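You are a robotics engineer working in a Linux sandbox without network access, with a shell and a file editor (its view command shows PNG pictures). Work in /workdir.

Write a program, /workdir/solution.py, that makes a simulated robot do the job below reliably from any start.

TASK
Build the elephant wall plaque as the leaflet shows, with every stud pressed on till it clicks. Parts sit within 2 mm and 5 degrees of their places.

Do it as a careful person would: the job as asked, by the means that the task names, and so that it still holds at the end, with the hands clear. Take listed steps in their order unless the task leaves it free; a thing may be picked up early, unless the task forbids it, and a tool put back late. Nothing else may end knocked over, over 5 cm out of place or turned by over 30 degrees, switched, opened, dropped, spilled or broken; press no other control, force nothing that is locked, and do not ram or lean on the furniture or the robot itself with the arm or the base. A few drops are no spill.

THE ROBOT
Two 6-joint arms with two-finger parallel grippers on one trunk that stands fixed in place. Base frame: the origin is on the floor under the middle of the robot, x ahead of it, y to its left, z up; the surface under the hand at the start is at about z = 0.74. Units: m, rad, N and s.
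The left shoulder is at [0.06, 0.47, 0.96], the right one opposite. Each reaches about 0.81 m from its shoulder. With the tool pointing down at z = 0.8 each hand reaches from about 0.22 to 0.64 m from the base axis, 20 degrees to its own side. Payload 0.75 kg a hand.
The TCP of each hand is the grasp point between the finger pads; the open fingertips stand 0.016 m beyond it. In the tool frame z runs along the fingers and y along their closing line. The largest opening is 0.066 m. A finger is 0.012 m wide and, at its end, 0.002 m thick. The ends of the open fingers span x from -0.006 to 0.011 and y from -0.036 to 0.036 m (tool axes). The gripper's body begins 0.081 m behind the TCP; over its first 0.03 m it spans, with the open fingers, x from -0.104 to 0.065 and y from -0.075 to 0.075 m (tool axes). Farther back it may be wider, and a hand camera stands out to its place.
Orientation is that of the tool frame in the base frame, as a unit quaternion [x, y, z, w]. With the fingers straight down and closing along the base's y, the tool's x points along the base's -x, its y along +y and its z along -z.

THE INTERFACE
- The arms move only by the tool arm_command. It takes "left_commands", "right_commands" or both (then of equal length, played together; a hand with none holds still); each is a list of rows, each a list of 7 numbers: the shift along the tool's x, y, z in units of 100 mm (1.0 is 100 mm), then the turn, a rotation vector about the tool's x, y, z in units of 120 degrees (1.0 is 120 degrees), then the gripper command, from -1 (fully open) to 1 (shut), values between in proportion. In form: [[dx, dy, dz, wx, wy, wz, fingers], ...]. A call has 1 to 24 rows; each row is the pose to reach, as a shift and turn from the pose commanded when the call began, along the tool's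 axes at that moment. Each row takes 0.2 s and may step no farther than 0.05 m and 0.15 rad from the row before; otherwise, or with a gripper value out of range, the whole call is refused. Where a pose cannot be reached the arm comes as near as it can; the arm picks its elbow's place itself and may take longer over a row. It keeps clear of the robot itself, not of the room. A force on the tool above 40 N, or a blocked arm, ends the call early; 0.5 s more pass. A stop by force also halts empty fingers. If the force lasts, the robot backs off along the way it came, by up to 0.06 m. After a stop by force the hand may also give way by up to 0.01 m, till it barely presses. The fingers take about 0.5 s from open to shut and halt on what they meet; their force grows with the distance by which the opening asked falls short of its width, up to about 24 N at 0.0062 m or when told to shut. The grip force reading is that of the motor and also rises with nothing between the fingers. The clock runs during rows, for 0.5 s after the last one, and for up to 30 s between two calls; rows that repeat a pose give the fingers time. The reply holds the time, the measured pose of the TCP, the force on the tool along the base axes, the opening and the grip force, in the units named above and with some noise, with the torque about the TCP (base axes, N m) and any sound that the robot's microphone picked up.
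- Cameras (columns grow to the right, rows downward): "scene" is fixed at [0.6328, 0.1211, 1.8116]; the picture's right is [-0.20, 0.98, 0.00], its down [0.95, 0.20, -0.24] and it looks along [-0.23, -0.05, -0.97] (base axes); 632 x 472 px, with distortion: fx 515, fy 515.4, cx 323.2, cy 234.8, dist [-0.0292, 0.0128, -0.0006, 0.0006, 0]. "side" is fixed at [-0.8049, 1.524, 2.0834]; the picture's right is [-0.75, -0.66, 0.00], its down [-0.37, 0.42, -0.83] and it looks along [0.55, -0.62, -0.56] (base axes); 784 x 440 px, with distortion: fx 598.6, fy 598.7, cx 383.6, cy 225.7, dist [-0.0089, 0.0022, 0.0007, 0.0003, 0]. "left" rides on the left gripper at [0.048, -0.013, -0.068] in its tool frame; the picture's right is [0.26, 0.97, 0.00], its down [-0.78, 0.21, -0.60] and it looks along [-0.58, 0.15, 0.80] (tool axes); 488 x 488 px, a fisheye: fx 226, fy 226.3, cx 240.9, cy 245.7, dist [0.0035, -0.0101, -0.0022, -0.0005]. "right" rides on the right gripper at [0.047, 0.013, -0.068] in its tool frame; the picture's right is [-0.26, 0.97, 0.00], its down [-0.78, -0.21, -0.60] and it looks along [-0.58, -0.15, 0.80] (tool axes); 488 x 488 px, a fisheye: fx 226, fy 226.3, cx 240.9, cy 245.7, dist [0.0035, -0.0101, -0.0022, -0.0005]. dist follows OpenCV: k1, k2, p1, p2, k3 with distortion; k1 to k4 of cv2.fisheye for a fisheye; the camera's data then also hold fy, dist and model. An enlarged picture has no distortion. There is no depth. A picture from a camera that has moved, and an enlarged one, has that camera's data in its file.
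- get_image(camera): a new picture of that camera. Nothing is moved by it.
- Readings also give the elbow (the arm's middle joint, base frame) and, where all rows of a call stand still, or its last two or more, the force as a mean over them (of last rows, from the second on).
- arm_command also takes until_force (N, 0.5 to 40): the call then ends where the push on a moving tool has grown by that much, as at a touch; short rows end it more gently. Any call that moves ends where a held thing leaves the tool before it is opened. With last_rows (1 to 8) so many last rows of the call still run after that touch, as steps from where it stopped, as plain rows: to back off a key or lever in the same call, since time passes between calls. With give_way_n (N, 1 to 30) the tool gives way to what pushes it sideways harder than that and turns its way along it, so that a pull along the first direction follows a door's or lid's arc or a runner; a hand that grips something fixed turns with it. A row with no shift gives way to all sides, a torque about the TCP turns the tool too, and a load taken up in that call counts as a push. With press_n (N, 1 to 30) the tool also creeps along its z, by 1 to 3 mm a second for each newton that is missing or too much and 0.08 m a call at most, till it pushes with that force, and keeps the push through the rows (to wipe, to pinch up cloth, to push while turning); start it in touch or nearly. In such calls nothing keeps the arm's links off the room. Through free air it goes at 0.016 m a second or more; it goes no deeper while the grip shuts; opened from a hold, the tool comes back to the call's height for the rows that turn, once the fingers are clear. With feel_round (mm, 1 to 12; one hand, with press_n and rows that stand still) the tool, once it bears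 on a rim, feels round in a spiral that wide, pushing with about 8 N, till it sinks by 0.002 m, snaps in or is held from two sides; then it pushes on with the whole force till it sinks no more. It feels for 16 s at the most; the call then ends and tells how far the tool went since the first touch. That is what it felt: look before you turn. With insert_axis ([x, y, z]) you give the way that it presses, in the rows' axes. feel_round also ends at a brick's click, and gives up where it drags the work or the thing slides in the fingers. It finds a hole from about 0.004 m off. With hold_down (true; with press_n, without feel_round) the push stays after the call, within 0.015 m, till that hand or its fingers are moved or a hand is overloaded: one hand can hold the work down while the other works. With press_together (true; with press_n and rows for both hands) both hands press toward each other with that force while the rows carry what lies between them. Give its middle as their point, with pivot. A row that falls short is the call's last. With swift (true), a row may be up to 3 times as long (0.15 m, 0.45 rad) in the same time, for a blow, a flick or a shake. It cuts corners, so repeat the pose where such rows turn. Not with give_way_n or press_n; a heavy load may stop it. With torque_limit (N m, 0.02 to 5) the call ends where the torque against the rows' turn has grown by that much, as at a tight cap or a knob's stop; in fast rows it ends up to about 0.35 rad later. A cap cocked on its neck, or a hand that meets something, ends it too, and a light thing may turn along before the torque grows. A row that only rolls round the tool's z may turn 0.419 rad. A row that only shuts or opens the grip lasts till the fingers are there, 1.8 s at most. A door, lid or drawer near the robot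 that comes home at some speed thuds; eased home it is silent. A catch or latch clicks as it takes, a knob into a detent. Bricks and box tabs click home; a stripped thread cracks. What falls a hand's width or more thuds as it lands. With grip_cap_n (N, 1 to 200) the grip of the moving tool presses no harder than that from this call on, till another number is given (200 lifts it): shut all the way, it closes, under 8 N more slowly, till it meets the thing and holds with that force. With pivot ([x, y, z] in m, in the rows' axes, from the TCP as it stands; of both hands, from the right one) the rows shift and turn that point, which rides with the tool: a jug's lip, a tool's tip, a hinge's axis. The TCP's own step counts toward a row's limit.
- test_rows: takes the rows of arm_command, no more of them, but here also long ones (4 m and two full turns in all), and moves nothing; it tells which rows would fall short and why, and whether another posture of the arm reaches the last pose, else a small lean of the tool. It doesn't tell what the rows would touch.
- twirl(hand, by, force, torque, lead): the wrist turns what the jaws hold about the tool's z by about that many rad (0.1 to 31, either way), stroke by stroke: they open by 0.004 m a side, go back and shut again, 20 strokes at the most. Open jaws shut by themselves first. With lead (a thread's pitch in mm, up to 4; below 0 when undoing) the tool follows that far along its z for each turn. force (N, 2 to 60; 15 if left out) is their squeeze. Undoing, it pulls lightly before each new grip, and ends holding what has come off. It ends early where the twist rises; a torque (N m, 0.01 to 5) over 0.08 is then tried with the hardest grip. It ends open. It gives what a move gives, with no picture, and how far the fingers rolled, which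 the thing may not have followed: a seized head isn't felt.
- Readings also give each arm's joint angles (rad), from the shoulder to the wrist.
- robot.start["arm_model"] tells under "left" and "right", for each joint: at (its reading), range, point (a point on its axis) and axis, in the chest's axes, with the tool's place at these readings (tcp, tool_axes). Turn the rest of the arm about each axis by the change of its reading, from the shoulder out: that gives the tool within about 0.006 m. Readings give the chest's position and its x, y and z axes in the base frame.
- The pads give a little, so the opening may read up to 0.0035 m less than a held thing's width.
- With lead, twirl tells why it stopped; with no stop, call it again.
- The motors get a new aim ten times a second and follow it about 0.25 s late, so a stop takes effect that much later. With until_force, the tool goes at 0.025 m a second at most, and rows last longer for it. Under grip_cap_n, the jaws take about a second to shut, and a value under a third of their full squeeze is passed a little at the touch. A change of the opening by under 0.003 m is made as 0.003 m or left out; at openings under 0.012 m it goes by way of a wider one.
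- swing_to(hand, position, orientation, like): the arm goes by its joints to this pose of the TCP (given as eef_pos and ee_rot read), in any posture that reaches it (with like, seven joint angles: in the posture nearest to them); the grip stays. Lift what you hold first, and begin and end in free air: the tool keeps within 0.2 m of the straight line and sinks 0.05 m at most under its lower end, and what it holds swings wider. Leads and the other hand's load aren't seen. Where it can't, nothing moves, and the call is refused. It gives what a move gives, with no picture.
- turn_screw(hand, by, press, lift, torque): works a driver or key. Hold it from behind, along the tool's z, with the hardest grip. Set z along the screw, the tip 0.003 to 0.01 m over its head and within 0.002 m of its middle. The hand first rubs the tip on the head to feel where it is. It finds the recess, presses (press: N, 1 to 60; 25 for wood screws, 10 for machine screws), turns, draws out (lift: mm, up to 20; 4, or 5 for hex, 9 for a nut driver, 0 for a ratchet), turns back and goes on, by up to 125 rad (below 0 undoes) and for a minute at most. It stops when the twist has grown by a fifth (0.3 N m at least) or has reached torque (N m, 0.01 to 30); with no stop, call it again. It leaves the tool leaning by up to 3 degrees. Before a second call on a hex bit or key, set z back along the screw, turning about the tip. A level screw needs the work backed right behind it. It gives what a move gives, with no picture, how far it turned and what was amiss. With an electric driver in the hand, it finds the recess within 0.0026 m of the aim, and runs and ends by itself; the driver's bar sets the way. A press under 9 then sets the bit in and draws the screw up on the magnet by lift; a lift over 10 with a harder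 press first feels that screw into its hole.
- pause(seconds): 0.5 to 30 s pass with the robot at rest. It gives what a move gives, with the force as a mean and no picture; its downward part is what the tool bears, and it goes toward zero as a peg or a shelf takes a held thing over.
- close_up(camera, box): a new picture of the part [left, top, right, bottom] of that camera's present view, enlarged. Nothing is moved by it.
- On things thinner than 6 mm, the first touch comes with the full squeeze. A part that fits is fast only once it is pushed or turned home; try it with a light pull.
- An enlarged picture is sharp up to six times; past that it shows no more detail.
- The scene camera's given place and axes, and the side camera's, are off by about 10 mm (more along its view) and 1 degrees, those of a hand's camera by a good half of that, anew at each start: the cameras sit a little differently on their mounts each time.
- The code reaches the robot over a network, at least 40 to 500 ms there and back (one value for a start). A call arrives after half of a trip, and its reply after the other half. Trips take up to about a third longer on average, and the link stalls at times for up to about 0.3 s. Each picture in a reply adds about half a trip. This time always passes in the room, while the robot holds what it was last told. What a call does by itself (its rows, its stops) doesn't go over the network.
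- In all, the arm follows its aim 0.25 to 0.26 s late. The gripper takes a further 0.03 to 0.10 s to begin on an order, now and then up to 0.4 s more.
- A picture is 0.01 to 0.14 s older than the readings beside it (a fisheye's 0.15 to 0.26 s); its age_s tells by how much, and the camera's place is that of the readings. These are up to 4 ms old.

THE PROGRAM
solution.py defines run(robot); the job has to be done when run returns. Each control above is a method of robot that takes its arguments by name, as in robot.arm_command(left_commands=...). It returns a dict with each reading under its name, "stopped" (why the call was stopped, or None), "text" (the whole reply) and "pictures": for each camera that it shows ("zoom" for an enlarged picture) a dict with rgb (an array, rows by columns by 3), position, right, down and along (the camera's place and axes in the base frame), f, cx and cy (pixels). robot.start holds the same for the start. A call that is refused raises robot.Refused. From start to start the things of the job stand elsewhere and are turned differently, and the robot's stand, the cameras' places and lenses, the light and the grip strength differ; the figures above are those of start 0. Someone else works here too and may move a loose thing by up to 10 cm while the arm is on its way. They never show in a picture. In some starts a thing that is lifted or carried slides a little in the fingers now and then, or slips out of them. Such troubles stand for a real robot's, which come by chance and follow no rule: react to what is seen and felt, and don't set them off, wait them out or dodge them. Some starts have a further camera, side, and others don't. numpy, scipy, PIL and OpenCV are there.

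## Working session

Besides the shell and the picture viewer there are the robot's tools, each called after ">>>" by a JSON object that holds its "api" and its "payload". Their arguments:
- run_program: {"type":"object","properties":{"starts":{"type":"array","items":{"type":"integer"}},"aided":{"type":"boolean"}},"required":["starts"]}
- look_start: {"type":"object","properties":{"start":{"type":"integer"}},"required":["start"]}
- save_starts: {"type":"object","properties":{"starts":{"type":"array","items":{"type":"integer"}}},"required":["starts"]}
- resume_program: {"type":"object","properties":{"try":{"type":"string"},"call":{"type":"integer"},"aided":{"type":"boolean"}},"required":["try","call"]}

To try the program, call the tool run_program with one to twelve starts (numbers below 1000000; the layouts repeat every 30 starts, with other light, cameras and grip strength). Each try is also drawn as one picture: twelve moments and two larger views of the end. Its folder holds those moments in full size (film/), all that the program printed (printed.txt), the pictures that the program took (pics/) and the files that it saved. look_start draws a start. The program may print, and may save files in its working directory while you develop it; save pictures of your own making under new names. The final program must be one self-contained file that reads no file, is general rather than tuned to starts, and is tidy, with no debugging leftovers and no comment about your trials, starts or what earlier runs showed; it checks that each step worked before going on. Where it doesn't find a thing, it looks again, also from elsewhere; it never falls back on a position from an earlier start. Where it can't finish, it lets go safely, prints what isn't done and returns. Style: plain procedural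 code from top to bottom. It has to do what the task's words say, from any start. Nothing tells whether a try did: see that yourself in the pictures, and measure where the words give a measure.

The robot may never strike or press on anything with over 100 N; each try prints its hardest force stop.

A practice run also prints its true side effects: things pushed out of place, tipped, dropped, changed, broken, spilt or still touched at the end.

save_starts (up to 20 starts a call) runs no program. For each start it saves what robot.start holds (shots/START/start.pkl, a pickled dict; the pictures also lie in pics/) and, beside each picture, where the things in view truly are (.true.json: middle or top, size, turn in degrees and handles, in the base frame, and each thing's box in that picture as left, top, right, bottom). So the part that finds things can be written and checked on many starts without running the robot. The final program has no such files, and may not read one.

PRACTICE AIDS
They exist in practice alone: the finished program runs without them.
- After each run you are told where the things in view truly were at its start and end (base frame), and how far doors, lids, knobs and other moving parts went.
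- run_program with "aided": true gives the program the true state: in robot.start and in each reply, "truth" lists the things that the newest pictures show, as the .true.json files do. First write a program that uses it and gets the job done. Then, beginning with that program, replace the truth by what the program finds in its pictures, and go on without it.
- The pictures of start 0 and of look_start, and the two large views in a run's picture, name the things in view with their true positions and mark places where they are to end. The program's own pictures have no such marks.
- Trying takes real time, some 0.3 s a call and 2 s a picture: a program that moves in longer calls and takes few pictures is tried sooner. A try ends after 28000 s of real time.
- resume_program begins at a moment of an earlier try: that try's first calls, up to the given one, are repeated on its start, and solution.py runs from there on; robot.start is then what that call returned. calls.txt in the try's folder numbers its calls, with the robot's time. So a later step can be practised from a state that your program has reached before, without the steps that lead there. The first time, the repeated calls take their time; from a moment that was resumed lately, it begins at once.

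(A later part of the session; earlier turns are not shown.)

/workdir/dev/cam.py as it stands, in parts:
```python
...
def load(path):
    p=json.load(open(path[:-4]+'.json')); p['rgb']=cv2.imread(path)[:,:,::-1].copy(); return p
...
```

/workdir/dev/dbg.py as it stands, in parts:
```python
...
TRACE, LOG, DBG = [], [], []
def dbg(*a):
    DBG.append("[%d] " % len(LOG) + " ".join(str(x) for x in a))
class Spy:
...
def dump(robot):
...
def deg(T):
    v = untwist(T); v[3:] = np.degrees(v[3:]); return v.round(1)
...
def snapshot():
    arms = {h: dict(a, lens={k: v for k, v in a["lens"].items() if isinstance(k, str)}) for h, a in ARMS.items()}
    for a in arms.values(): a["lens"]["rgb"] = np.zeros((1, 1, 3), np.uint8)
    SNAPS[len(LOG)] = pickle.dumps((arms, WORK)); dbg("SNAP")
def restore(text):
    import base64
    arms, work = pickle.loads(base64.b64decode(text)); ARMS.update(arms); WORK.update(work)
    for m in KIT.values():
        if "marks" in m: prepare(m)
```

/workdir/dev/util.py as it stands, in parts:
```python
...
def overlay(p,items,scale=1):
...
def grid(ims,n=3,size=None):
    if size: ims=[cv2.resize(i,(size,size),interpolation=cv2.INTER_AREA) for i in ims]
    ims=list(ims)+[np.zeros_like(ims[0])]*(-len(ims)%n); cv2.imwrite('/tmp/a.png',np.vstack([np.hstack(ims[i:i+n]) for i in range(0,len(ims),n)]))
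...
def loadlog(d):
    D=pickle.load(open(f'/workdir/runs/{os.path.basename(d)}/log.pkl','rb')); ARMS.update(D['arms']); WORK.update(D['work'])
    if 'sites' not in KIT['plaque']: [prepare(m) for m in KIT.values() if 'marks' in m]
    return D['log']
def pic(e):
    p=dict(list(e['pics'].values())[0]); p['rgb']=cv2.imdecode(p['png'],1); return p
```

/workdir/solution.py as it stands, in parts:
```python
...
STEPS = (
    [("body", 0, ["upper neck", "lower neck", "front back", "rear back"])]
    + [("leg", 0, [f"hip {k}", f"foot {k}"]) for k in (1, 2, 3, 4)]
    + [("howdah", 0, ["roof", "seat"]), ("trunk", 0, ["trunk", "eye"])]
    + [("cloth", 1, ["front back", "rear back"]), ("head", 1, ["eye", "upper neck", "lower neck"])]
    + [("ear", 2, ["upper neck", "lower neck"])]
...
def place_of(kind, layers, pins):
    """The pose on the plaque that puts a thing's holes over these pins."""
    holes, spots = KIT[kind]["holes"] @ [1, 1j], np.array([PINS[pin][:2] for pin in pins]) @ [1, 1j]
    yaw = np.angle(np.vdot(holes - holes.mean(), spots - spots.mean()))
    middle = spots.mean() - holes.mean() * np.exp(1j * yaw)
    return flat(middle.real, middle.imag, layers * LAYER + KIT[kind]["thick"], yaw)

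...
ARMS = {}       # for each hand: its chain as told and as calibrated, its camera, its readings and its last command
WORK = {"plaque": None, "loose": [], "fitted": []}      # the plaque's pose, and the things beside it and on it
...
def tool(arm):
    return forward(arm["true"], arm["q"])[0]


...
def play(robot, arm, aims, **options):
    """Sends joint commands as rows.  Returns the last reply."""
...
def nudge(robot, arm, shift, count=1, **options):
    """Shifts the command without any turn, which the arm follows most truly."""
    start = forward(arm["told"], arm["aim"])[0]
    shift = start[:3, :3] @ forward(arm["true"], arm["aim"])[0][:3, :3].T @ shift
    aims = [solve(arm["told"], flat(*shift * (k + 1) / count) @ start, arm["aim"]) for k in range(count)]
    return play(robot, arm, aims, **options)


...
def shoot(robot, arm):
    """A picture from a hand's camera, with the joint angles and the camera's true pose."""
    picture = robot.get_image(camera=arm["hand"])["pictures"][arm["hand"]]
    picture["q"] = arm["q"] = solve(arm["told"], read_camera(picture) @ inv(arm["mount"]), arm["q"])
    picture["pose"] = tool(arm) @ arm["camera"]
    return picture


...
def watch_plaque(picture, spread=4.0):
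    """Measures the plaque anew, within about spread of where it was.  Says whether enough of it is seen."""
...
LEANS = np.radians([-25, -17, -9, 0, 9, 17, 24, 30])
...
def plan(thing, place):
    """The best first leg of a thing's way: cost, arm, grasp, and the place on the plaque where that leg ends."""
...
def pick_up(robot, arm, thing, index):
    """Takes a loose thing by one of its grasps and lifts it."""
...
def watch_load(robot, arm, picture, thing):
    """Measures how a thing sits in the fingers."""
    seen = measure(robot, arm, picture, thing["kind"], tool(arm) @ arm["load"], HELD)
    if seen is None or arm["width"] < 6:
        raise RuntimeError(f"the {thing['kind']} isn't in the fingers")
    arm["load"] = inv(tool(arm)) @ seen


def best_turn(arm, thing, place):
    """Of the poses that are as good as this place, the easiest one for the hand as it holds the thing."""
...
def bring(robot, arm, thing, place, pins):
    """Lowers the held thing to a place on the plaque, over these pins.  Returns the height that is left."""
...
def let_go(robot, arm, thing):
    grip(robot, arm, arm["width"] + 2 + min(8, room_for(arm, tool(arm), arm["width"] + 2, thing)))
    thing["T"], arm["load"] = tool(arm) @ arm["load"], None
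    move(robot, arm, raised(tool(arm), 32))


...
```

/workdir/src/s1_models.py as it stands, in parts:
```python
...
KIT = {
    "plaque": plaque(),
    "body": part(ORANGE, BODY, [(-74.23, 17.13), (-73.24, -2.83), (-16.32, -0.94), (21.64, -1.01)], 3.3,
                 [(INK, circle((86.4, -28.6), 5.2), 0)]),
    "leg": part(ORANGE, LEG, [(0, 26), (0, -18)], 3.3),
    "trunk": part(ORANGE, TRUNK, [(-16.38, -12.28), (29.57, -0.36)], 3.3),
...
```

```bash
cd /workdir && sed -n '8,$p' runs/018_start0/dbg.txt | cut -c1-210; echo; grep -v "measure\|plaque" runs/018_start1/dbg.txt | sed -n '7,$p' | cut -c1-200
```

```text
[72] survey right 340 ear0.89 tru0.85 bod0.84 how0.83 hea0.82 leg0.75 leg0.75 leg0.75 leg0.73 clo0.61 yel0.79 yel0.79 yel0.72 yel0.69 mir0.65 mir0.62 mir0.54 mir0.46 mir0.46 bla0.85
[72] SNAP
[72] PLAN body left 1.9 9.0 True
[77] measure body outline 345 0.85 [-0.3  0.5  2.   0.4  0.3  0.1] lines 513 0.54 [-0.3  0.7  1.5  0.1 -0.1  0.1]
[81] measure body outline 351 0.81 [-0.1 -0.1  0.   0.3  0.3 -0. ] lines 600 0.59 [-0.1  0.1 -0.4  0.  -0.  -0. ]
[84] sink 15.3/3.4 11.4/1.5 6.8/0.5 -0.1/0.1
[85] picked body left -0.1 width 55.6/55.7
[89] measure body outline 292 0.77 [ 0.3 -0.3  0.   0.3  0.1  1.2] lines 672 0.77 [ 0.4 -0.1 -0.2 -0.  -0.1  1.2]
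[91] plaque 369 0.59 [-0.1  0.6  0.1 -0.1 -0.  -0. ] sd [0.15 0.2  0.11]
[93] measure body outline 294 0.72 [ 0.1  0.1 -2.3  0.5  1.8  3.5] lines 721 0.77 [ 0.2  0.4 -2.6 -0.   1.7  3.5]
[95] plaque 366 0.59 [-0.2 -0.1 -0.1 -0.   0.   0. ] sd [0.13 0.09 0.08]
[97] measure body outline 296 0.72 [-0.3 -0.3  0.1  0.4  0.2  0.1] lines 701 0.75 [-0.3 -0.1 -0.1 -0.1  0.   0. ]
[97] before sink [-1.5 -0.5 41.6  0.   0.1  0. ]
[108] sink 41.8/1.6 38.1/2.8 36.8/3.0 35.9/2.2 31.8/1.0 30.0/0.9 29.9/0.6 28.6/0.4 26.8/0.7 26.8/0.6 24.7/0.4 13.9/4.4
[108] after sink [ 4.3  0.1 14.6 -0.3 -0.5 -0.1]
[111] plaque 438 0.71 [ 0.5  0.  -0.  -0.   0.  -0. ] sd [0.14 0.19 0.1 ]
[113] measure body outline 342 0.79 [ 0.4 -0.2 20.9  0.9  6.4  0.1] lines 788 0.76 [ 0.4  0.  20.5  0.5  6.2  0.2]
[113] SNAP
[113] PLAN leg right 3.7 -9.0 False
[117] measure leg outline 91 0.99 [-0.7  1.   2.4 -0.2  0.2  0.1] lines 221 0.98 [-0.8  1.2  1.4  0.2  0.1  0.1]
[120] measure leg outline 89 0.97 [ 0.2 -0.2  0.4 -0.2  0.1  0.1] lines 220 0.97 [ 0.1 -0.1  0.   0.   0.   0. ]
[123] sink 14.0/1.5 12.3/1.0 5.8/0.7 0.1/0.2
[124] picked leg left 0.1 width 21.2/21.8
[127] measure leg outline 78 0.85 [ 0.   1.   0.9 -1.9  0.5 -1.9] lines 208 0.92 [ 0.1  0.9  0.1 -0.1  0.4 -1.7]
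[129] plaque 263 0.47 [-0.  -0.4  0.   0.  -0.   0.1] sd [0.17 0.1  0.39]
[130] measure leg outline 74 0.80 [ 0.1  0.1  0.7 -0.9 -0.5 -0.3] lines 199 0.88 [ 0.1 -0.  -0.1  0.   0.1 -0.1]
[132] plaque 213 0.46 [ 0.   0.1 -0.1  0.   0.  -0. ] sd [0.13 0.07 0.15]
[133] measure leg outline 72 0.78 [-0.   0.3  0.8 -1.3 -0.  -0.2] lines 214 0.95 [ 0.   0.1 -0.1 -0.1  0.3 -0.1]
[133] before sink [1.1 1.2 6.  0.  0.5 0. ]
[134] sink 6.0/1.6 0.1/1.9
[134] after sink [1.5 1.3 0.  0.2 0.2 0.2]
[137] plaque 277 0.50 [ 0.3 -0.2  0.1  0.1 -0.  -0. ] sd [0.17 0.08 0.35]
[138] measure leg outline 89 0.97 [ 0.9  0.9  1.3 -0.9  0.3 -0.5] lines 219 0.97 [ 1.   0.8  0.2  0.2  0.3 -0.4]
[138] PLAN leg left 0.2 -9.0 True
[142] measure leg outline 86 0.93 [ 0.4 -0.   0.4 -0.1 -0.1  0. ] lines 222 0.98 [ 0.2 -0.1  0.2 -0.2  0.1 -0. ]
[145] measure leg outline 81 0.88 [ 0.3  0.1 -0.4 -0.2 -0.1 -0.3] lines 219 0.97 [ 0.1  0.2 -0.3 -0.1  0.  -0. ]
[151] sink 16.7/1.0 13.4/1.8 11.2/2.7 8.2/0.6 6.6/0.5 2.4/0.6 -1.4/0.3
[152] picked leg left -1.4 width 21.1/21.7
[155] measure leg outline 56 0.61 [ 1.2  0.1 -2.7  4.8  1.3  0.4] lines 191 0.85 [ 0.9  0.3  0.2 -0.   0.6  1.2]
[159] plaque 347 0.50 [-0.  -0.1 -0.1 -0.   0.   0.1] sd [0.28 0.13 0.16]
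[160] measure leg outline 64 0.70 [ 0.7 -0.6 -2.2  5.4 -0.1  2.1] lines 195 0.86 [-0.1 -0.2 -0.4  0.   0.3  0.2]
[162] plaque 248 0.38 [ 0.1  0.3  0.1 -0.   0.  -0. ] sd [0.15 0.12 0.12]
[163] measure leg outline 43 0.47 [-0.2  0.6  0.3  5.8 -0.2 -3.3] lines 145 0.64 [ 0.1 -0.8 -1.3 14.6  0.7  0.3]
[163] before sink [ 2.5 -0.2 23.9 15.2  0.5  0.3]
[173] sink 19.5/3.9 18.5/3.6 18.3/3.5 18.1/3.3 18.1/3.1 18.0/2.9 15.1/1.7 14.6/1.2 12.1/1.1 7.3/1.7 0.0/2.2
[173] after sink [-1.2 -1.5  4.6 15.8  0.2  0.7]
[176] plaque 334 0.51 [ 0.  -0.2  0.1 -0.  -0.   0.1] sd [0.19 0.12 0.2 ]
[177] measure leg outline 80 0.87 [ 0.5  0.4  0.2 -2.  -0.9 -1.1] lines 195 0.86 [ 0.2 -0.1  0.4  0.3  0.6 -0.5]
[177] SNAP
[177] PLAN leg right 3.7 -9.0 False
[182] measure leg outline 91 0.99 [-0.4  0.7  1.5 -0.2  0.3  0.1] lines 221 0.98 [-0.5  0.8  0.7  0.3  0.1  0.1]
[185] measure leg outline 90 0.98 [-0.1 -0.3  0.5 -0.3  0.1  0. ] lines 215 0.95 [-0.2 -0.2  0.2  0.   0.  -0. ]
[189] sink 15.4/1.4 10.2/1.6 9.1/1.3 6.7/1.2 -0.4/0.6
[190] picked leg left -0.4 width 21.1/21.8
[193] measure leg outline 77 0.84 [ 0.1  0.8  0.5 -1.6  0.1 -3.2] lines 204 0.90 [ 0.2  0.7 -0.1 -0.1 -0.2 -3.2]
[195] plaque 257 0.45 [-0.5  0.2  0.1  0.1  0.  -0.1] sd [0.17 0.09 0.39]
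[196] measure leg outline 70 0.76 [ 0.1  0.   0.6 -1.   0.4 -0.2] lines 198 0.88 [ 0.1 -0.1 -0.2  0.   0.1 -0. ]
[198] plaque 239 0.48 [ 0.3 -0.1 -0.1  0.   0.  -0. ] sd [0.13 0.07 0.14]
[199] measure leg outline 69 0.75 [-0.2  0.   0.9 -1.1  0.5 -0.1] lines 214 0.95 [-0.1 -0.1  0.2 -0.1  0.3 -0. ]
[199] before sink [-1.2 -3.   6.4 -0.6  0.6 -0.1]
[201] sink 6.1/3.3 5.5/5.9 0.4/4.4
[201] after sink [-2.3 -3.4  1.  -1.3  1.  -0.2]
[204] plaque 316 0.53 [-0.   0.1  0.1  0.1  0.  -0. ] sd [0.16 0.08 0.31]
[205] measure leg outline 51 0.55 [-1.7 -0.3  9.6 -0.1  3.5  0.3] lines 88 0.39 [-2.4 -1.8 12.8  2.3 -2.1  0.4]
[205] PLAN leg left 0.2 -9.0 True
[209] measure leg outline 55 0.60 [ 0.2 -1.1 -2.4  0.  -0.1 -0.6] lines 72 0.32 [-0.1 -1.   0.3 -0.2  0.2 -0.6]

[72] survey right 340 how0.83 tru0.82 hea0.82 bod0.76 clo0.76 leg0.75 leg0.74 leg0.74 leg0.73 ear0.72 yel0.77 yel0.77 yel0.73 yel0.71 mir0.67 mir0.64 mir0.63 mir0.54 mir0.50 bla0.88
[72] SNAP
[72] PLAN body left 1.1 0.0 True
[84] sink 14.4/1.7 11.6/0.7 6.7/0.3 0.0/0.3
[85] picked body left 0.0 width 55.7/55.7
[98] before sink [ 2.3  0.2 40.2  0.1 -0.3 -0.3]
[108] sink 39.8/2.6 36.7/3.2 35.3/3.3 31.7/2.7 31.5/1.0 31.0/0.7 30.5/0.4 29.3/0.7 29.1/0.7 28.9/0.8 28.6/0.8
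[108] after sink [-0.6 -0.1 29.4  0.3 -0.7 -0.6]
[113] SNAP
[113] PLAN leg right 3.5 -9.0 False
[124] sink 16.3/2.3 10.6/1.0 6.9/0.7 -0.6/0.2
[125] picked leg left -0.6 width 21.2/21.7
[136] before sink [-0.2  0.8  4.9 -0.2  0.2  0. ]
[137] sink 4.9/0.8 -0.2/1.6
[137] after sink [-0.9 -1.  -0.1 -0.4  0.4  0.3]
[141] PLAN leg left 0.3 -9.0 True
[152] sink 14.5/1.6 11.5/0.7 6.8/0.6 1.8/1.9 0.4/3.0
[153] picked leg left 0.4 width 20.9/21.8
[164] before sink [ 0.7 -1.2 25.2 14.4 -0.3 -1.7]
[176] sink 21.0/1.9 19.2/0.9 19.1/0.9 19.0/0.7 18.6/0.6 16.8/1.3 15.1/1.2 13.2/1.1 12.7/1.2 12.6/1.1 7.2/0.9 0.9/1.2 0.7/1.3
[176] after sink [-0.5 -2.1  4.8 14.1  0.3 -1.4]
[180] SNAP
[180] PLAN leg right 3.4 -9.0 False
[194] sink 13.7/1.5 12.1/1.5 10.6/2.2 9.6/1.7 9.7/0.5 6.9/0.9 -0.4/1.0
[195] picked leg left -0.4 width 20.9/21.7
[207] before sink [ 1.3 -0.2  4.7  0.2 -0.6  0.1]
[208] sink 4.8/1.4 -0.2/1.1
[208] after sink [ 0.3  1.  -0.3  0.3 -0.7  0.3]
[212] PLAN leg left 0.2 0.0 True
[223] sink 12.3/2.8 11.8/1.2 7.1/0.4 1.9/1.4 0.1/2.5
[224] picked leg left 0.1 width 20.7/20.8
[233] before sink [ 0.6 -1.1 21.9 11.4  1.   0.6]
[243] sink 18.5/1.4 17.5/1.1 17.3/1.2 17.3/1.1 17.3/1.0 16.4/0.4 12.8/0.1 9.8/0.5 8.7/0.7 7.5/0.7 2.8/1.0
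[243] after sink [-1.  -2.1  6.1 11.3  1.1  0.6]
[247] SNAP
[247] PLAN leg right 3.4 -9.0 False
[260] sink 16.2/1.1 10.1/1.5 8.4/1.6 7.0/2.0 1.0/1.6 -1.3/1.1
[261] picked leg left -1.3 width 20.9/21.7
[273] before sink [-1.8 -1.8  6.9 -0.1  0.4  0.2]
[274] sink 6.9/2.7 0.3/1.3
[274] after sink [-0.9 -0.6  0.4 -0.1  0.4  0.2]
[278] PLAN leg left 0.1 0.0 True
[289] sink 13.7/0.9 11.9/1.2 8.4/2.7 7.9/3.2 0.0/1.5
[290] picked leg left 0.0 width 20.5/20.8
[299] before sink [ 1.8  0.  24.2  7.2  0.7  0.1]
[310] sink 22.0/2.3 18.4/1.8 16.4/0.3 12.9/0.3 10.6/0.6 10.1/0.7 9.8/0.7 9.5/0.7 9.3/0.7 8.8/0.7 7.4/0.9 3.1/1.2
[310] after sink [-0.9 -1.1  5.2  6.9  1.3 -0. ]
[314] SNAP
[314] PLAN leg right 3.4 -9.0 False
[326] sink 16.0/2.3 12.5/2.0 11.1/1.0 6.3/0.8 -0.1/0.8
[327] picked leg left -0.1 width 20.9/21.7
[339] before sink [-0.   0.3  5.1  0.3 -0.   0.4]
[340] sink 5.2/0.4 0.3/0.7
[340] after sink [-0.2  0.6  0.1  0.3  0.1  0.4]
[344] PLAN leg left 0.1 0.0 True
[356] sink 13.6/2.2 11.7/1.6 11.6/1.3 7.3/1.6 1.2/2.6 0.6/3.5
[357] picked leg left 0.6 width 20.7/20.8
[366] before sink [-1.4 -0.8 22.6  0.2  0.5  0. ]
[372] sink 22.6/1.7 19.1/0.7 17.4/0.3 13.6/0.5 11.7/0.3 6.9/0.8 -0.5/0.6
[372] after sink [-0.5 -0.2 -0.5  0.2  0.6  0. ]
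[376] SNAP
[376] PLAN howdah right 3.8 -17.0 False
[389] sink 17.3/1.9 12.1/1.7 10.5/0.3 7.4/0.5 -0.6/1.0
[390] picked howdah left -0.6 width 45.1/45.6
[401] before sink [ 0.9  0.5  7.4 -0.2 -0.3 -0.1]
[402] sink 7.4/1.1 -0.3/0.7
[402] after sink [ 0.7  0.  -0.3 -0.3 -0.3 -0.1]
[406] PLAN howdah left 0.2 -9.0 True
[416] sink 17.0/1.4 10.5/1.4 6.2/1.9 0.3/1.7
[417] picked howdah left 0.3 width 49.7/49.9
[428] before sink [-3.3 -0.4 23.3 -0.1  0.4 -0.2]
[436] sink 23.3/3.4 18.3/2.3 16.9/1.1 16.2/0.6 16.1/0.5 13.2/0.5 11.3/0.4 7.2/0.5 0.4/0.5
[436] after sink [-0.3 -0.2  0.4 -0.3  0.8 -0.4]
[440] SNAP
[440] PLAN trunk left 2.4 -9.0 True
[450] sink 13.5/1.5 11.2/1.4 5.6/1.4 0.1/1.9
[451] picked trunk left 0.1 width 25.5/26.4
[464] before sink [-0.8 -1.  34.4 -0.1  0.4  0. ]
[473] sink 34.2/1.2 29.9/2.5 28.0/1.0 27.5/0.7 27.0/0.6 26.2/1.1 25.1/0.8 20.0/0.5 14.9/0.8 7.4/1.6
[473] after sink [-0.9 -1.   7.8 -0.7  0.9 -0.3]
[477] SNAP
[477] PLAN cloth left 0.9 -17.0 True
[489] sink 17.2/1.2 13.4/2.9 11.4/2.8 9.5/1.0 6.7/0.8 -0.6/0.8
[490] picked cloth left -0.6 width 42.8/43.9
[500] before sink [-0.3  0.3 24.7 -0.5  0.1 -0.2]
[507] sink 24.8/0.4 18.2/0.7 17.9/0.7 17.0/1.0 16.9/0.9 15.8/0.6 14.3/0.3 0.2/0.7
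[507] after sink [-0.5  0.3 -0.1 -0.6  0.4 -0.2]
[511] SNAP
[511] PLAN head left 1.0 0.0 True
[523] sink 16.4/1.7 11.5/1.5 10.8/1.5 7.2/0.7 -1.5/1.4
[524] picked head left -1.5 width 56.6/56.1
[534] before sink [ 0.9 -0.7 31.5  0.  -0.2  0. ]
[546] sink 31.5/1.2 29.2/0.8 29.0/1.6 28.8/2.1 28.0/1.6 27.0/0.8 26.1/0.5 25.4/0.9 22.4/0.5 17.5/0.8 17.1/0.6 14.1/0.4 0.6/0.6
[546] after sink [-0.4  0.2  0.8 -0.3  0.7 -0.1]
[550] SNAP
[550] PLAN ear left 4.2 -25.0 True
[562] sink 15.8/1.4 11.1/0.8 8.2/1.4 4.7/1.2 3.5/2.6 0.1/2.2
[563] picked ear left 0.1 width 53.1/53.7
[574] before sink [-0.3 -1.3 19.7 -0.3  0.3  0.2]
[584] sink 19.7/1.4 19.2/2.4 17.4/1.9 17.5/1.9 17.5/1.9 17.5/1.8 17.5/1.4 12.6/0.5 9.1/0.3 8.2/0.2 0.4/0.2
[584] after sink [ 0.1  0.   0.5 -1.   1.   0. ]
[588] SNAP
[588] PLAN yellow stud right 3.4 -9.0 False
[598] sink 16.1/0.6 11.8/0.5 5.7/0.5 -0.4/0.5
[599] picked yellow stud left -0.4 width 19.1/20.0
[610] before sink [-0.8  0.3  6.1  0.3  0.  -0.1]
[612] sink 6.1/0.9 0.8/1.0 0.7/1.1
[612] after sink [-1.1 -0.3  0.7  0.6  0.2  0.1]
[612] SNAP
```

```bash
cd /workdir/dev && cat > show.py <<'E'
from util import *
# show.py run calls [n]: pictures of these calls (a-b,c,...) with fits
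S=int(os.environ.get("S",400)); ims=[]
args=sys.argv[1:]; n=int(args.pop()) if len(args)%2 else 3
for run,calls in zip(args[::2],args[1::2]):
    L=loadlog(run); want=[i for c in calls.split(',') for i in range(int(c.split('-')[0]),int(c.split('-')[-1])+1)]
    for i in want:
        e=L[i-1] if i<=len(L) else None
        if e and e['pics']:
            p=pic(e); items=[]
            if 'fit' in p and not os.environ.get('RAW'): items=[(KIT[p['fit'][0]],p['fit'][1])]
            im=overlay(p,items); im=cv2.resize(im,(S,S),interpolation=cv2.INTER_AREA); cv2.putText(im,str(i),(5,20),0,.7,(0,255,255),2); ims.append(im)
grid(ims,n)
E
S=360 python show.py 018_start0 95,111,159,160,162,163,204,205 018_start1 160-164 4; sed -n '/^\[15[3-9]\]/p;/^\[16[0-4]\]/p' ../runs/018_start1/dbg.txt | cut -c1-200
```

```text
[153] picked leg left 0.4 width 20.9/21.8
[156] measure leg outline 85 0.92 [-0.  -0.6  0.9 -1.4  0.8 -1.6] lines 219 0.97 [-0.1 -0.5 -0.  -0.4  0.4 -1.8]
[160] plaque 682 0.68 [-0.5  0.1 -0.   0.1  0.   0. ] sd [0.13 0.05 0.11]
[161] measure leg outline 46 0.50 [ 0.  -0.   1.6  1.9  1.6 -0.2] lines 219 0.97 [-0.1  0.1 -0.1 -0.   0.  -0.3]
[163] plaque 564 0.59 [-0.   0.1 -0.1  0.   0.  -0. ] sd [0.09 0.04 0.11]
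[164] measure leg outline 57 0.62 [-0.3  0.1 -0.4  9.8 -4.7 -0.9] lines 220 0.97 [-0.  -0.5 -0.7 14.6 -0.3 -1.6]
[164] before sink [ 0.7 -1.2 25.2 14.4 -0.3 -1.7]
```

View /tmp/a.png

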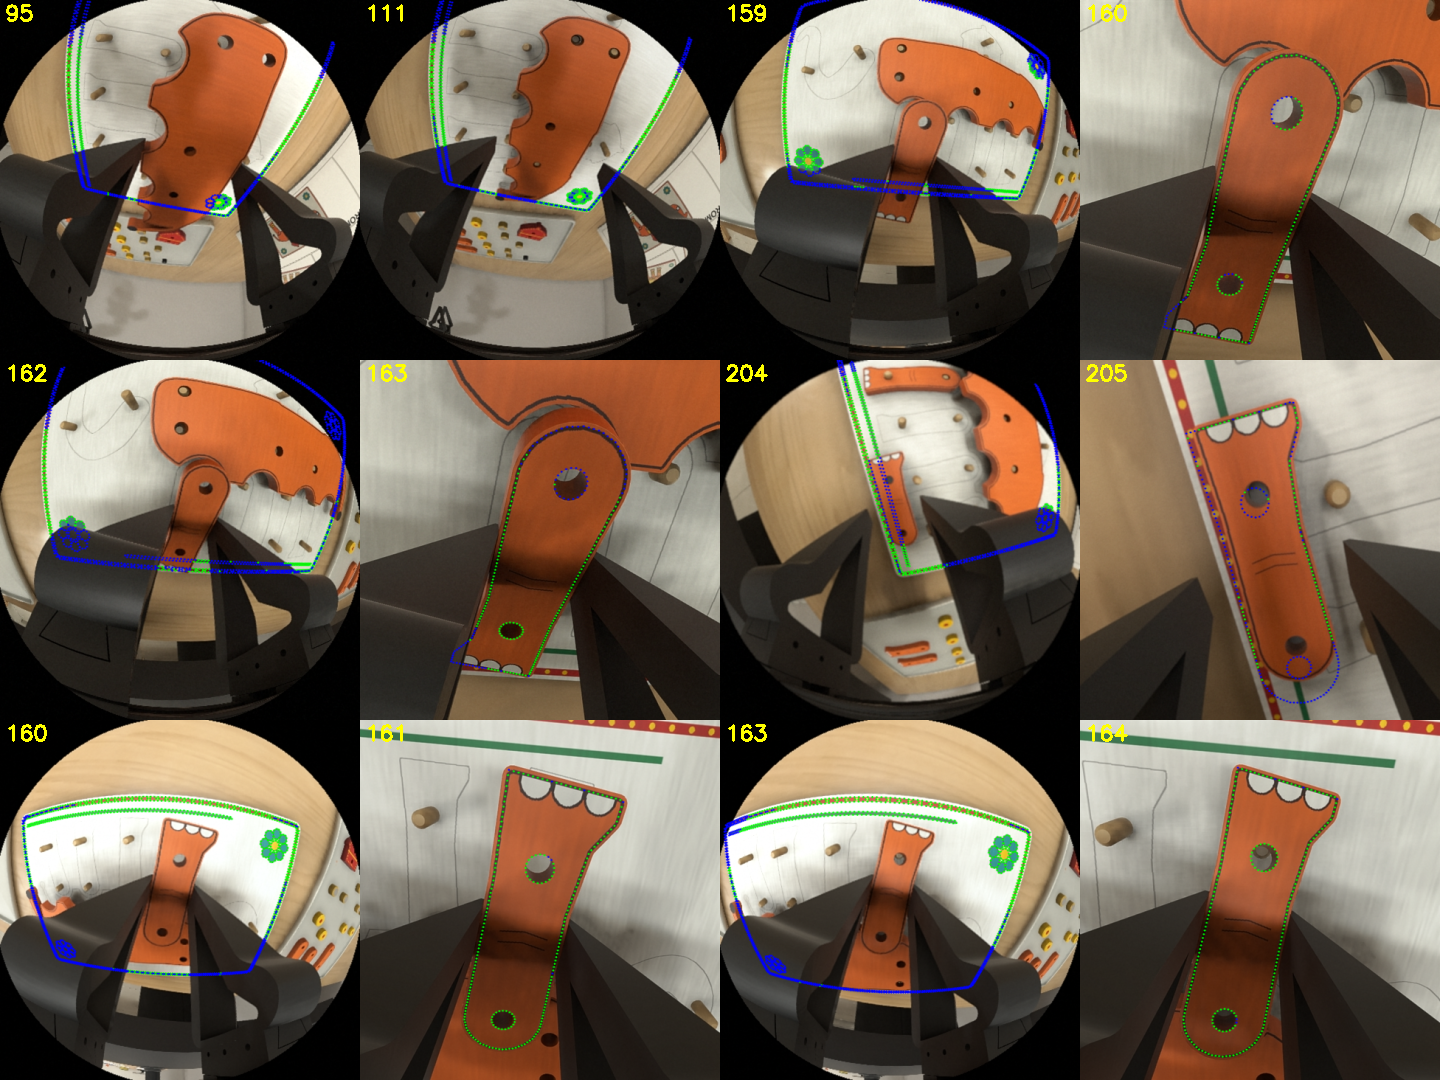

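```bash
cd /workdir && cat > dev/mkr.sh <<'E'
#!/bin/sh
# mkr.sh exp.py run call : experiment resumed from a snapshot
cd /workdir; cat src/s[0-8]*.py dev/dbg.py > solution.py
python - <<F >> solution.py
import pickle,base64
print("SNAP = %r" % base64.b64encode(pickle.load(open("runs/$2/log.pkl","rb"))["snaps"][$3]).decode())
F
cat dev/$1 >> solution.py; python -m py_compile solution.py
E
chmod +x dev/mkr.sh
cat > dev/x3.py <<'E'
def run(robot):
    robot = Spy(robot)
    try:
        restore(SNAP)
        thing = max((t for t in WORK["loose"] if t["kind"] == "yellow stud"), key=lambda t: t["merit"])
        arm = ARMS["right"]; let_go(robot, arm, thing)
        kind, layers, pins = STEPS[10]; place = place_of(kind, layers, pins)
        cost, arm, index, end = plan(thing, place)
        dbg("PLAN", kind, arm["hand"], "%.1f" % cost, np.degrees(LEANS[index % len(LEANS)]), end is place)
        pick_up(robot, arm, thing, index)
        to = best_turn(arm, thing, end)
        left = bring(robot, arm, thing, to, pins)
        WORK["to"] = to; snapshot()
        def state(tag, r):
            dbg(tag, deg(inv(WORK["plaque"] @ to) @ tool(arm) @ arm["load"]), r["left_ft_force"], r["text"][:300].replace("\n", " | "))
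        for k in range(10):
            r = nudge(robot, arm, np.array([0, 0, -4.0])); r = play(robot, arm, [arm["aim"]] * 2); state("push", LOG[-2]["reply"])
            if k % 3 == 2:
                p = shoot(robot, arm); watch_plaque(p, 1); watch_load(robot, arm, p, thing)
        print(r["text"]); print(r.keys())
    except Exception as e:
        import traceback; print(traceback.format_exc()[-600:])
    finally:
        dump(robot)
E
dev/mkr.sh x3.py 018_start1 612
```

```text
(no output)
```

>>> {"api": "resume_program", "payload": {"try": "018_start1", "call": 612}}

```text
start 1: the program ran to its end; ended at 860 s after 61 calls; force stops 1, the hardest at 40 N; side effects: ep hind2 is still touched; ep anklet2 is still touched; picture: runs/019_start1/film.png
truly, at the start (base frame, m): elephant plaque middle [0.391, 0.117, 0.765], turned 102.0 degrees; elephant body middle [0.336, 0.442, 0.75], turned -89.0 degrees; elephant trunk middle [0.435, 0.506, 0.75], turned -89.0 degrees; red howdah middle [0.553, -0.132, 0.75], turned -89.0 degrees; elephant head middle [0.438, 0.382, 0.75], turned -89.0 degrees; saddle cloth middle [0.531, 0.483, 0.75], turned -112.0 degrees; elephant ear middle [0.691, 0.377, 0.745], turned -16.0 degrees; elephant leg middle [0.358, -0.119, 0.75], turned -89.0 degrees; elephant leg middle [0.345, -0.166, 0.75], turned -89.0 degrees; elephant leg middle [0.36, -0.231, 0.75], turned -89.0 degrees; elephant leg middle [0.361, -0.287, 0.75], turned -89.0 degrees; mirror stud middle [0.481, -0.118, 0.75], turned -89.0 degrees; mirror stud middle [0.482, -0.161, 0.75], turned -89.0 degrees; mirror stud middle [0.515, -0.209, 0.75], turned -80.0 degrees; mirror stud middle [0.484, -0.249, 0.75], turned -89.0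 degrees; mirror stud middle [0.485, -0.291, 0.75], turned -89.0 degrees
truly, at the end (base frame, m): elephant plaque middle [0.392, 0.116, 0.765], turned 102.0 degrees; elephant body middle [0.378, 0.152, 0.758], turned 102.0 degrees; elephant trunk middle [0.387, 0.015, 0.758], turned 102.0 degrees; red howdah middle [0.321, 0.141, 0.758], turned 102.0 degrees; elephant head middle [0.387, 0.06, 0.768], turned 102.0 degrees; saddle cloth middle [0.371, 0.152, 0.768], turned 102.0 degrees; elephant ear middle [0.385, 0.081, 0.778], turned 102.0 degrees; elephant leg middle [0.427, 0.181, 0.758], turned 105.0 degrees; elephant leg middle [0.436, 0.138, 0.758], turned 100.0 degrees; elephant leg middle [0.416, 0.219, 0.758], turned 112.0 degrees; elephant leg middle [0.444, 0.097, 0.758], turned 93.0 degrees; mirror stud middle [0.481, -0.118, 0.75], turned -89.0 degrees; mirror stud middle [0.482, -0.162, 0.75], turned -89.0 degrees; mirror stud middle [0.515, -0.209, 0.75], turned -80.0 degrees; mirror stud middle [0.484, -0.249, 0.75], turned -89.0 degrees; mirror stud middle [0.485, -0.291, 0.75], turned -89.0 degrees
clock: 860.4
left_eef_pos: [0.4613, 0.1013, 0.7814]
left_ee_rot: [0.693, 0.72, 0.019, -0.029]
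left_ft_force: [-8.4, 8.0, 11.9]
left_mean force: [-8.29, 7.65, 11.65]
left_ft_torque: [0.21, 0.36, 0.03]
left_gripper_width: 0.0198
left_grip_force: 33.0
left_joint angles: [0.757, 0.935, 0.0, 1.009, -0.042, 1.255, -0.761]
left_elbow: [0.2609, 0.2799, 1.09]
right_eef_pos: [0.2779, -0.4111, 0.9411]
right_ee_rot: [0.011, 1.0, -0.016, 0.015]
right_ft_force: [1.0, 0.5, 0.7]
right_mean force: [1.02, 0.12, -0.35]
right_ft_torque: [-0.02, -0.01, 0.06]
right_gripper_width: 0.029
right_grip_force: 0.1
right_joint angles: [0.298, -0.368, 0.0, 2.354, -0.042, 1.14, 0.337]
right_elbow: [0.0099, -0.485, 1.261]
left joints allow a turn about the tool's z of: [2.269, -3.665]
chest position: [-0.0, 0.0002, 0.96]
chest axes: [[1.0, 0.0, 0.0003], [0.0, 1.0, -0.0001], [-0.0003, 0.0001, 1.0]]
stops so far: 1, the hardest at 40 N
dict_keys(['stopped', 'text', 'clock', 'left_eef_pos', 'left_ee_rot', 'left_ft_force', 'left_mean force', 'left_ft_torque', 'left_gripper_width', 'left_grip_force', 'left_joint angles', 'left_elbow', 'right_eef_pos', 'right_ee_rot', 'right_ft_force', 'right_mean force', 'right_ft_torque', 'right_gripper_width', 'right_grip_force', 'right_joint angles', 'right_elbow', "left joints allow a turn about the tool's z of", 'chest position', 'chest axes', 'stops so far', 'pictures'])
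```

```bash
cd /workdir; cut -c1-170 runs/019_start1/dbg.txt; cd dev; python - <<'E'
from util import *
L=loadlog('019_start1')
for i,e in enumerate(L):
    t=e['reply'].get('text','')
    if e['name']=='arm_command' and (not t.startswith('clock') or 'click' in t or 'sound' in t): print(i+1,[l for l in t.split('\n') if not l.startswith(('left_','right_','chest','clock','left j'))], e['reply']['stopped'])
E
S=360 python show.py 019_start1 1-61 5
```

```text
[2] PLAN yellow stud left 0.3 -9.0 True
[7] measure yellow stud outline 93 0.97 [ 0.3  0.6  2.1 -0.   0.1 -0. ]
[10] measure yellow stud outline 79 0.82 [ 0.   0.3  0.1 -0.1  0.   0. ]
[14] sink 16.5/1.3 13.1/1.0 11.7/1.4 7.0/2.2 0.1/0.8
[15] picked yellow stud left 0.1 width 19.8/20.0
[18] measure yellow stud outline 60 0.62 [-1.3 -2.   0.2  1.9 -1.   0. ]
[21] plaque 432 0.65 [-0.8  0.   0.2 -0.1  0.1 -0.1] sd [0.18 0.09 0.18]
[22] measure yellow stud outline 54 0.56 [ 0.6 -0.1  1.5 -1.  -2.8  0. ]
[24] plaque 348 0.59 [-0.1  0.1 -0.2  0.  -0.  -0. ] sd [0.13 0.06 0.12]
[25] measure yellow stud outline 60 0.62 [-0.1 -0.  -0.1 -1.6  3.2 -0. ]
[25] before sink [-0.6  0.5 13.9 -1.5  3.8  0.2]
[35] sink 13.9/1.3 9.6/1.3 8.2/0.8 6.3/1.1 6.1/1.1 6.0/1.2 5.9/1.1 6.0/1.1 4.1/1.0 3.2/1.1 3.1/1.1
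[35] after sink [ 0.5 -0.8  3.  -1.7  3.8  0.4]
[35] SNAP
[37] push [ 0.3 -0.9  2.7 -1.8  3.8  0.4] [-8.2, 9.0, 15.0] clock: 840.8 | left_eef_pos: [0.4605, 0.1028, 0.7837] | left_ee_rot: [0.695, 0.718, 0.02, -0.032] | left_ft_fo
[39] push [ 0.2 -0.8  1.5 -1.9  3.8  0.4] [-1.8, 4.2, 17.0] clock: 842.6 | left_eef_pos: [0.4605, 0.1028, 0.7826] | left_ee_rot: [0.695, 0.718, 0.021, -0.032] | left_ft_f
[41] push [-0.3 -0.8  0.7 -1.9  3.9  0.4] [-5.0, 6.2, 21.1] clock: 844.5 | left_eef_pos: [0.4608, 0.1023, 0.7817] | left_ee_rot: [0.695, 0.718, 0.021, -0.031] | left_ft_f
[42] plaque 318 0.56 [-0.1 -0.4 -0.1  0.  -0.  -0. ] sd [0.14 0.07 0.14]
[43] measure yellow stud outline 61 0.64 [-0.1 -0.   0.9  0.1 -2.2  0. ]
[45] push [-0.4 -0.5  1.7 -1.8  1.9  0.5] [-1.2, 4.3, 23.6] clock: 846.8 | left_eef_pos: [0.4609, 0.1021, 0.7814] | left_ee_rot: [0.695, 0.718, 0.02, -0.03] | left_ft_for
[47] push [-0.6 -0.4  1.5 -1.8  1.9  0.6] [-6.8, 8.6, 27.7] clock: 848.7 | left_eef_pos: [0.461, 0.1018, 0.7813] | left_ee_rot: [0.695, 0.718, 0.021, -0.029] | left_ft_fo
[49] push [-0.9 -0.5  1.6 -1.9  2.   0.7] [-10.5, 12.7, 32.0] clock: 850.7 | left_eef_pos: [0.4611, 0.1017, 0.7813] | left_ee_rot: [0.694, 0.719, 0.02, -0.029] | left_ft_
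[50] plaque 312 0.55 [-0.9 -0.3 -0.   0.   0.  -0.1] sd [0.14 0.07 0.15]
[51] measure yellow stud outline 63 0.66 [ 0.  -0.1  0.1 -0.2 -1.  -0. ]
[52] STOPPED stopped in row 1 (left hand): the force on the tool passed its limit at 40 N (the readings are from after the stop); the commanded pose is now the measured o
[53] push [ 0.3 -0.3  1.8 -2.   1.   0.9] [-1.4, 1.2, 1.5] clock: 853.3 | left_eef_pos: [0.461, 0.1017, 0.7814] | left_ee_rot: [0.693, 0.72, 0.02, -0.029] | left_ft_force
[55] push [ 0.2 -0.4  1.8 -1.9  1.   0.9] [-5.6, 5.4, 3.9] clock: 855.2 | left_eef_pos: [0.461, 0.1016, 0.7815] | left_ee_rot: [0.693, 0.72, 0.019, -0.029] | left_ft_forc
[57] push [ 0.1 -0.3  1.8 -1.9  1.   0.9] [-5.7, 5.3, 8.1] clock: 857.0 | left_eef_pos: [0.4611, 0.1015, 0.7815] | left_ee_rot: [0.693, 0.72, 0.019, -0.029] | left_ft_for
[58] plaque 314 0.55 [-0.   0.1  0.   0.   0.   0. ] sd [0.14 0.07 0.14]
[59] measure yellow stud outline 62 0.65 [ 0.2 -0.1  0.3  1.1  0.9  0. ]
[61] push [ 0.1 -0.6  2.  -0.9  1.9  0.8] [-7.3, 7.5, 12.0] clock: 859.4 | left_eef_pos: [0.4612, 0.1014, 0.7814] | left_ee_rot: [0.693, 0.72, 0.019, -0.029] | left_ft_fo
```

View /tmp/a.png

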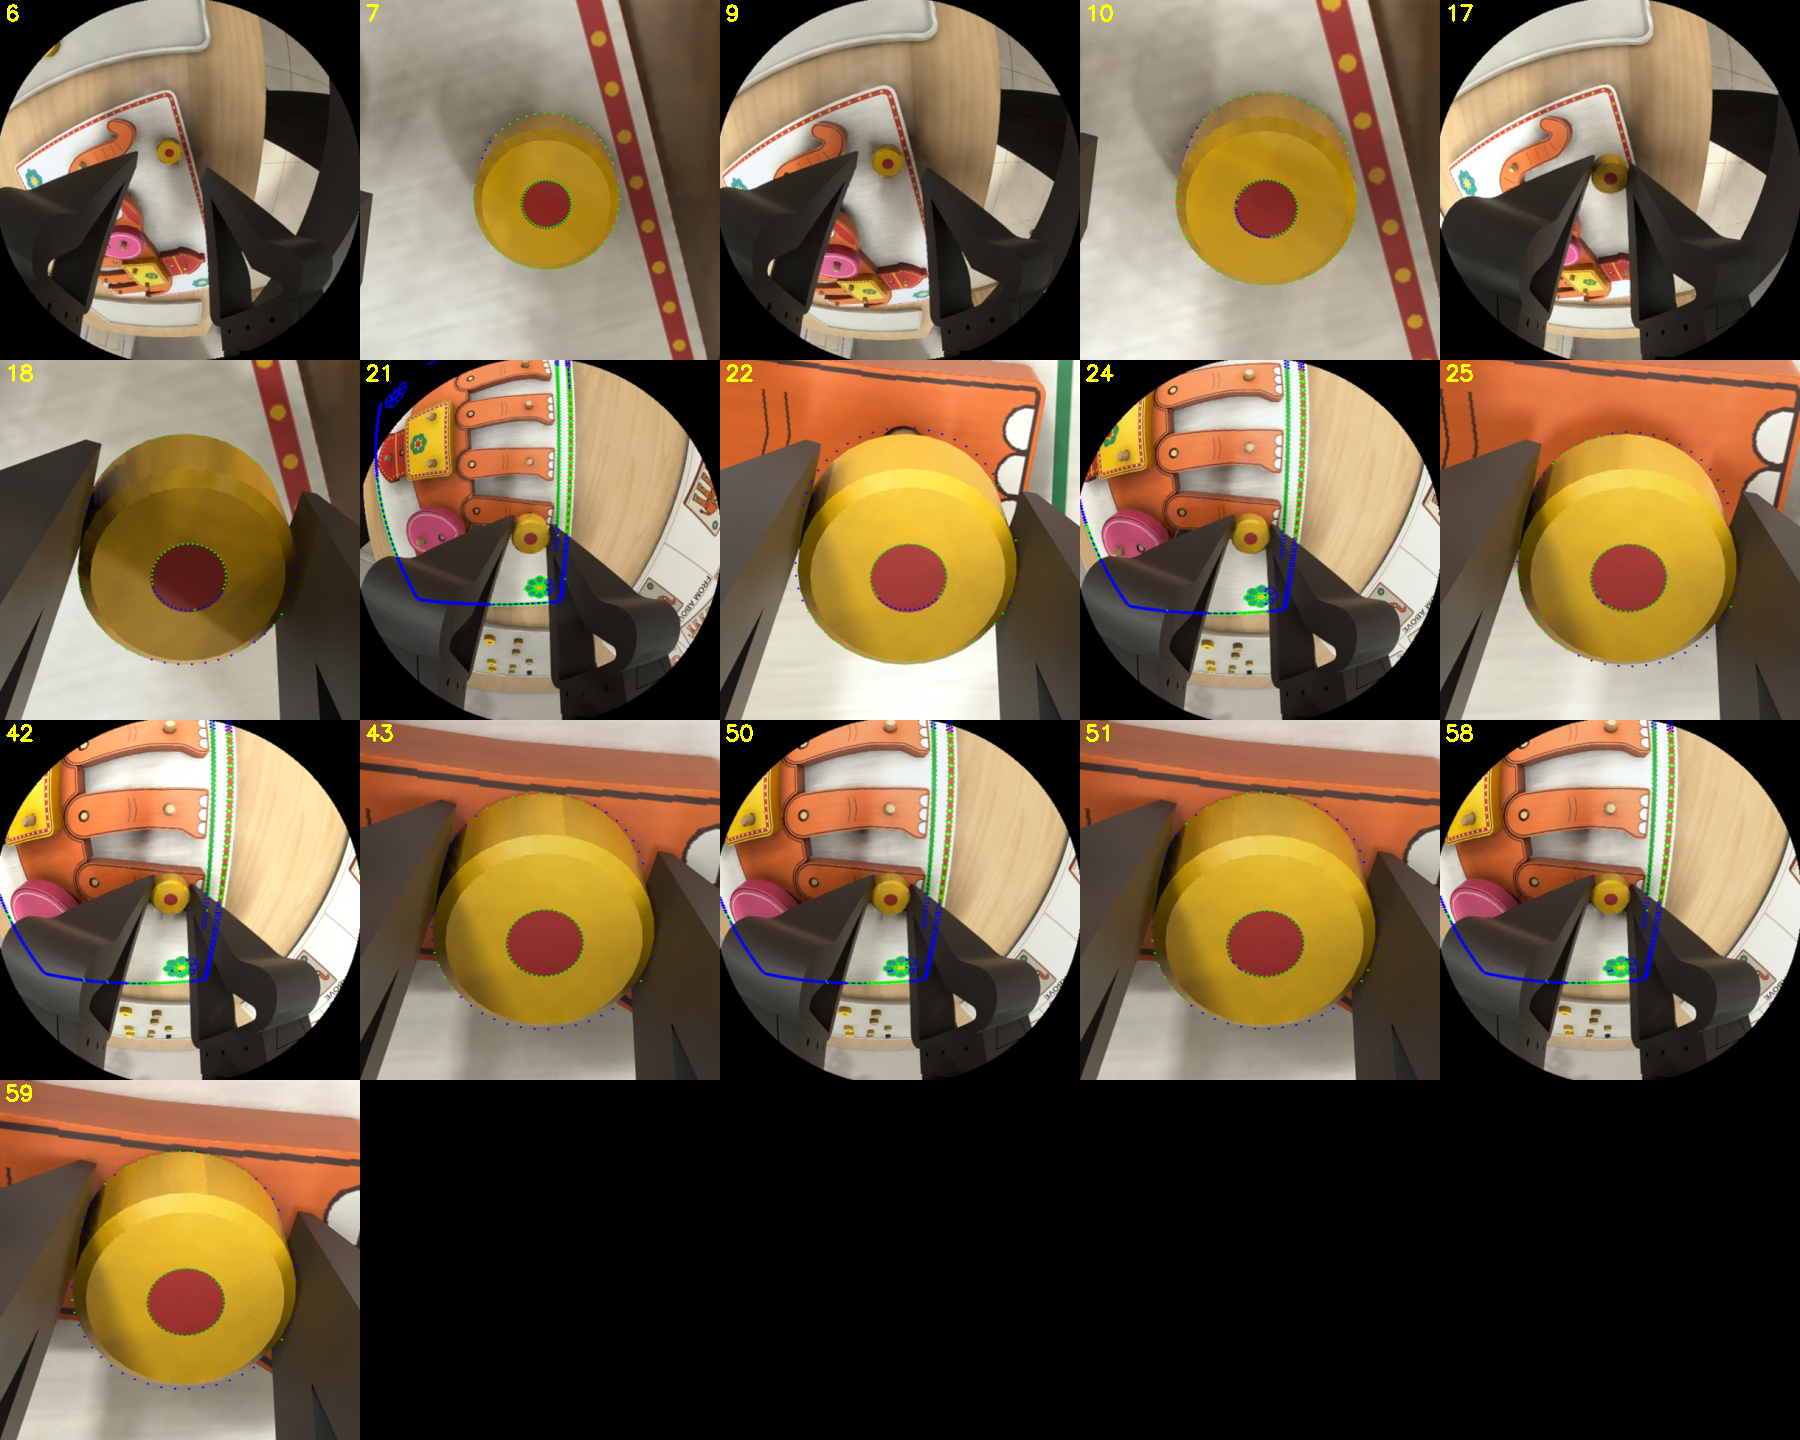

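```bash
cd /workdir/dev; python - <<'E'
from util import *
for run in ('018_start1','019_start1'):
  L=loadlog(run)
  for i,e in enumerate(L):
    t=e['reply'].get('text','')
    x=[l for l in t.split('\n') if not l.startswith(('left_','right_','chest','clock','left j','right j','stops so'))]
    if e['name']=='arm_command' and x: print(run,i+1,x)
L=loadlog('019_start1')
for i in range(24,61):
    e=L[i]
    if e['name']=='arm_command': r=e['reply']; print(i+1,r['left_eef_pos'],r['left_ft_force'],r['left_gripper_width'],r['left_grip_force'],np.array(e['args']['left_commands'][-1][:3])*100)
E
```

```text
019_start1 38 ['heard: snap']
019_start1 52 ['stopped in row 1 (left hand): the force on the tool passed its limit at 40 N (the readings are from after the stop); the commanded pose is now the measured one']
26 [0.4602, 0.1017, 0.7905] [0.7, -1.4, 2.5] 0.0198 33.0 [ 0.04 -0.43  4.91]
27 [0.4599, 0.102, 0.7892] [1.1, -1.9, 3.2] 0.0198 32.7 [ 0.36 -0.43  0.42]
28 [0.4601, 0.1033, 0.7872] [5.7, -5.0, 1.4] 0.0198 33.0 [ 0.2  -0.28  0.41]
29 [0.4601, 0.1033, 0.787] [3.9, -1.0, 2.4] 0.0198 33.1 [-3.69 -3.05 -0.09]
30 [0.4601, 0.1034, 0.787] [4.7, -2.7, 2.7] 0.0198 33.5 [-0.43 -0.32  0.34]
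31 [0.4601, 0.1033, 0.7869] [-3.7, 4.2, 2.0] 0.0198 33.2 [-0.45 -0.34  0.34]
32 [0.4601, 0.1033, 0.7869] [-1.9, 3.9, 1.8] 0.0198 33.5 [-0.42 -0.34  0.34]
33 [0.4601, 0.1032, 0.785] [-2.2, 2.1, 3.5] 0.0198 33.0 [-0.69 -0.44  2.93]
34 [0.4603, 0.103, 0.7841] [5.1, -3.1, 6.4] 0.0198 32.9 [-0.78 -0.5   4.33]
35 [0.4604, 0.1029, 0.7839] [-6.3, 7.3, 10.6] 0.0198 32.4 [-0.55 -0.62  3.46]
36 [0.4605, 0.1028, 0.7837] [-8.2, 9.0, 15.0] 0.0198 33.5 [-0.4  -0.2   3.98]
37 [0.4606, 0.1028, 0.7836] [-6.6, 8.9, 15.3] 0.0198 32.8 [ 0. -0.  0.]
38 [0.4605, 0.1028, 0.7826] [-1.8, 4.2, 17.0] 0.0198 32.9 [-0.4  -0.2   3.98]
39 [0.4605, 0.1027, 0.7824] [-1.8, 4.1, 18.1] 0.0198 33.0 [ 0. -0.  0.]
40 [0.4608, 0.1023, 0.7817] [-5.0, 6.2, 21.1] 0.0198 33.0 [-0.4  -0.2   3.98]
41 [0.4608, 0.1022, 0.7816] [-4.3, 6.2, 20.7] 0.0198 32.9 [ 0. -0.  0.]
44 [0.4609, 0.1021, 0.7814] [-1.2, 4.3, 23.6] 0.0198 32.9 [-0.4  -0.2   3.98]
45 [0.461, 0.102, 0.7814] [-2.7, 5.5, 24.9] 0.0198 32.8 [ 0. -0. -0.]
46 [0.461, 0.1018, 0.7813] [-6.8, 8.6, 27.7] 0.0198 32.4 [-0.4  -0.19  3.98]
47 [0.461, 0.1018, 0.7813] [-6.9, 8.0, 28.3] 0.0198 32.9 [0. 0. 0.]
48 [0.4611, 0.1017, 0.7813] [-10.5, 12.7, 32.0] 0.0198 33.0 [-0.4  -0.19  3.98]
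49 [0.4612, 0.1016, 0.7813] [-10.1, 12.2, 31.0] 0.0198 33.4 [ 0. -0.  0.]
52 [0.461, 0.1017, 0.7814] [-1.4, 1.2, 1.5] 0.0198 33.0 [-0.4  -0.19  3.98]
53 [0.461, 0.1017, 0.7815] [-4.9, 4.2, 0.5] 0.0198 32.8 [0. 0. 0.]
54 [0.461, 0.1016, 0.7815] [-5.6, 5.4, 3.9] 0.0198 32.6 [-0.4  -0.21  3.97]
55 [0.4611, 0.1016, 0.7815] [-5.0, 4.9, 5.1] 0.0198 32.9 [0. 0. 0.]
56 [0.4611, 0.1015, 0.7815] [-5.7, 5.3, 8.1] 0.0198 32.3 [-0.4  -0.21  3.97]
57 [0.4611, 0.1015, 0.7815] [-6.1, 5.9, 9.0] 0.0198 33.4 [ 0. -0.  0.]
60 [0.4612, 0.1014, 0.7814] [-7.3, 7.5, 12.0] 0.0198 33.2 [-0.4  -0.21  3.97]
61 [0.4613, 0.1013, 0.7814] [-8.4, 8.0, 11.9] 0.0198 33.0 [0. 0. 0.]
```

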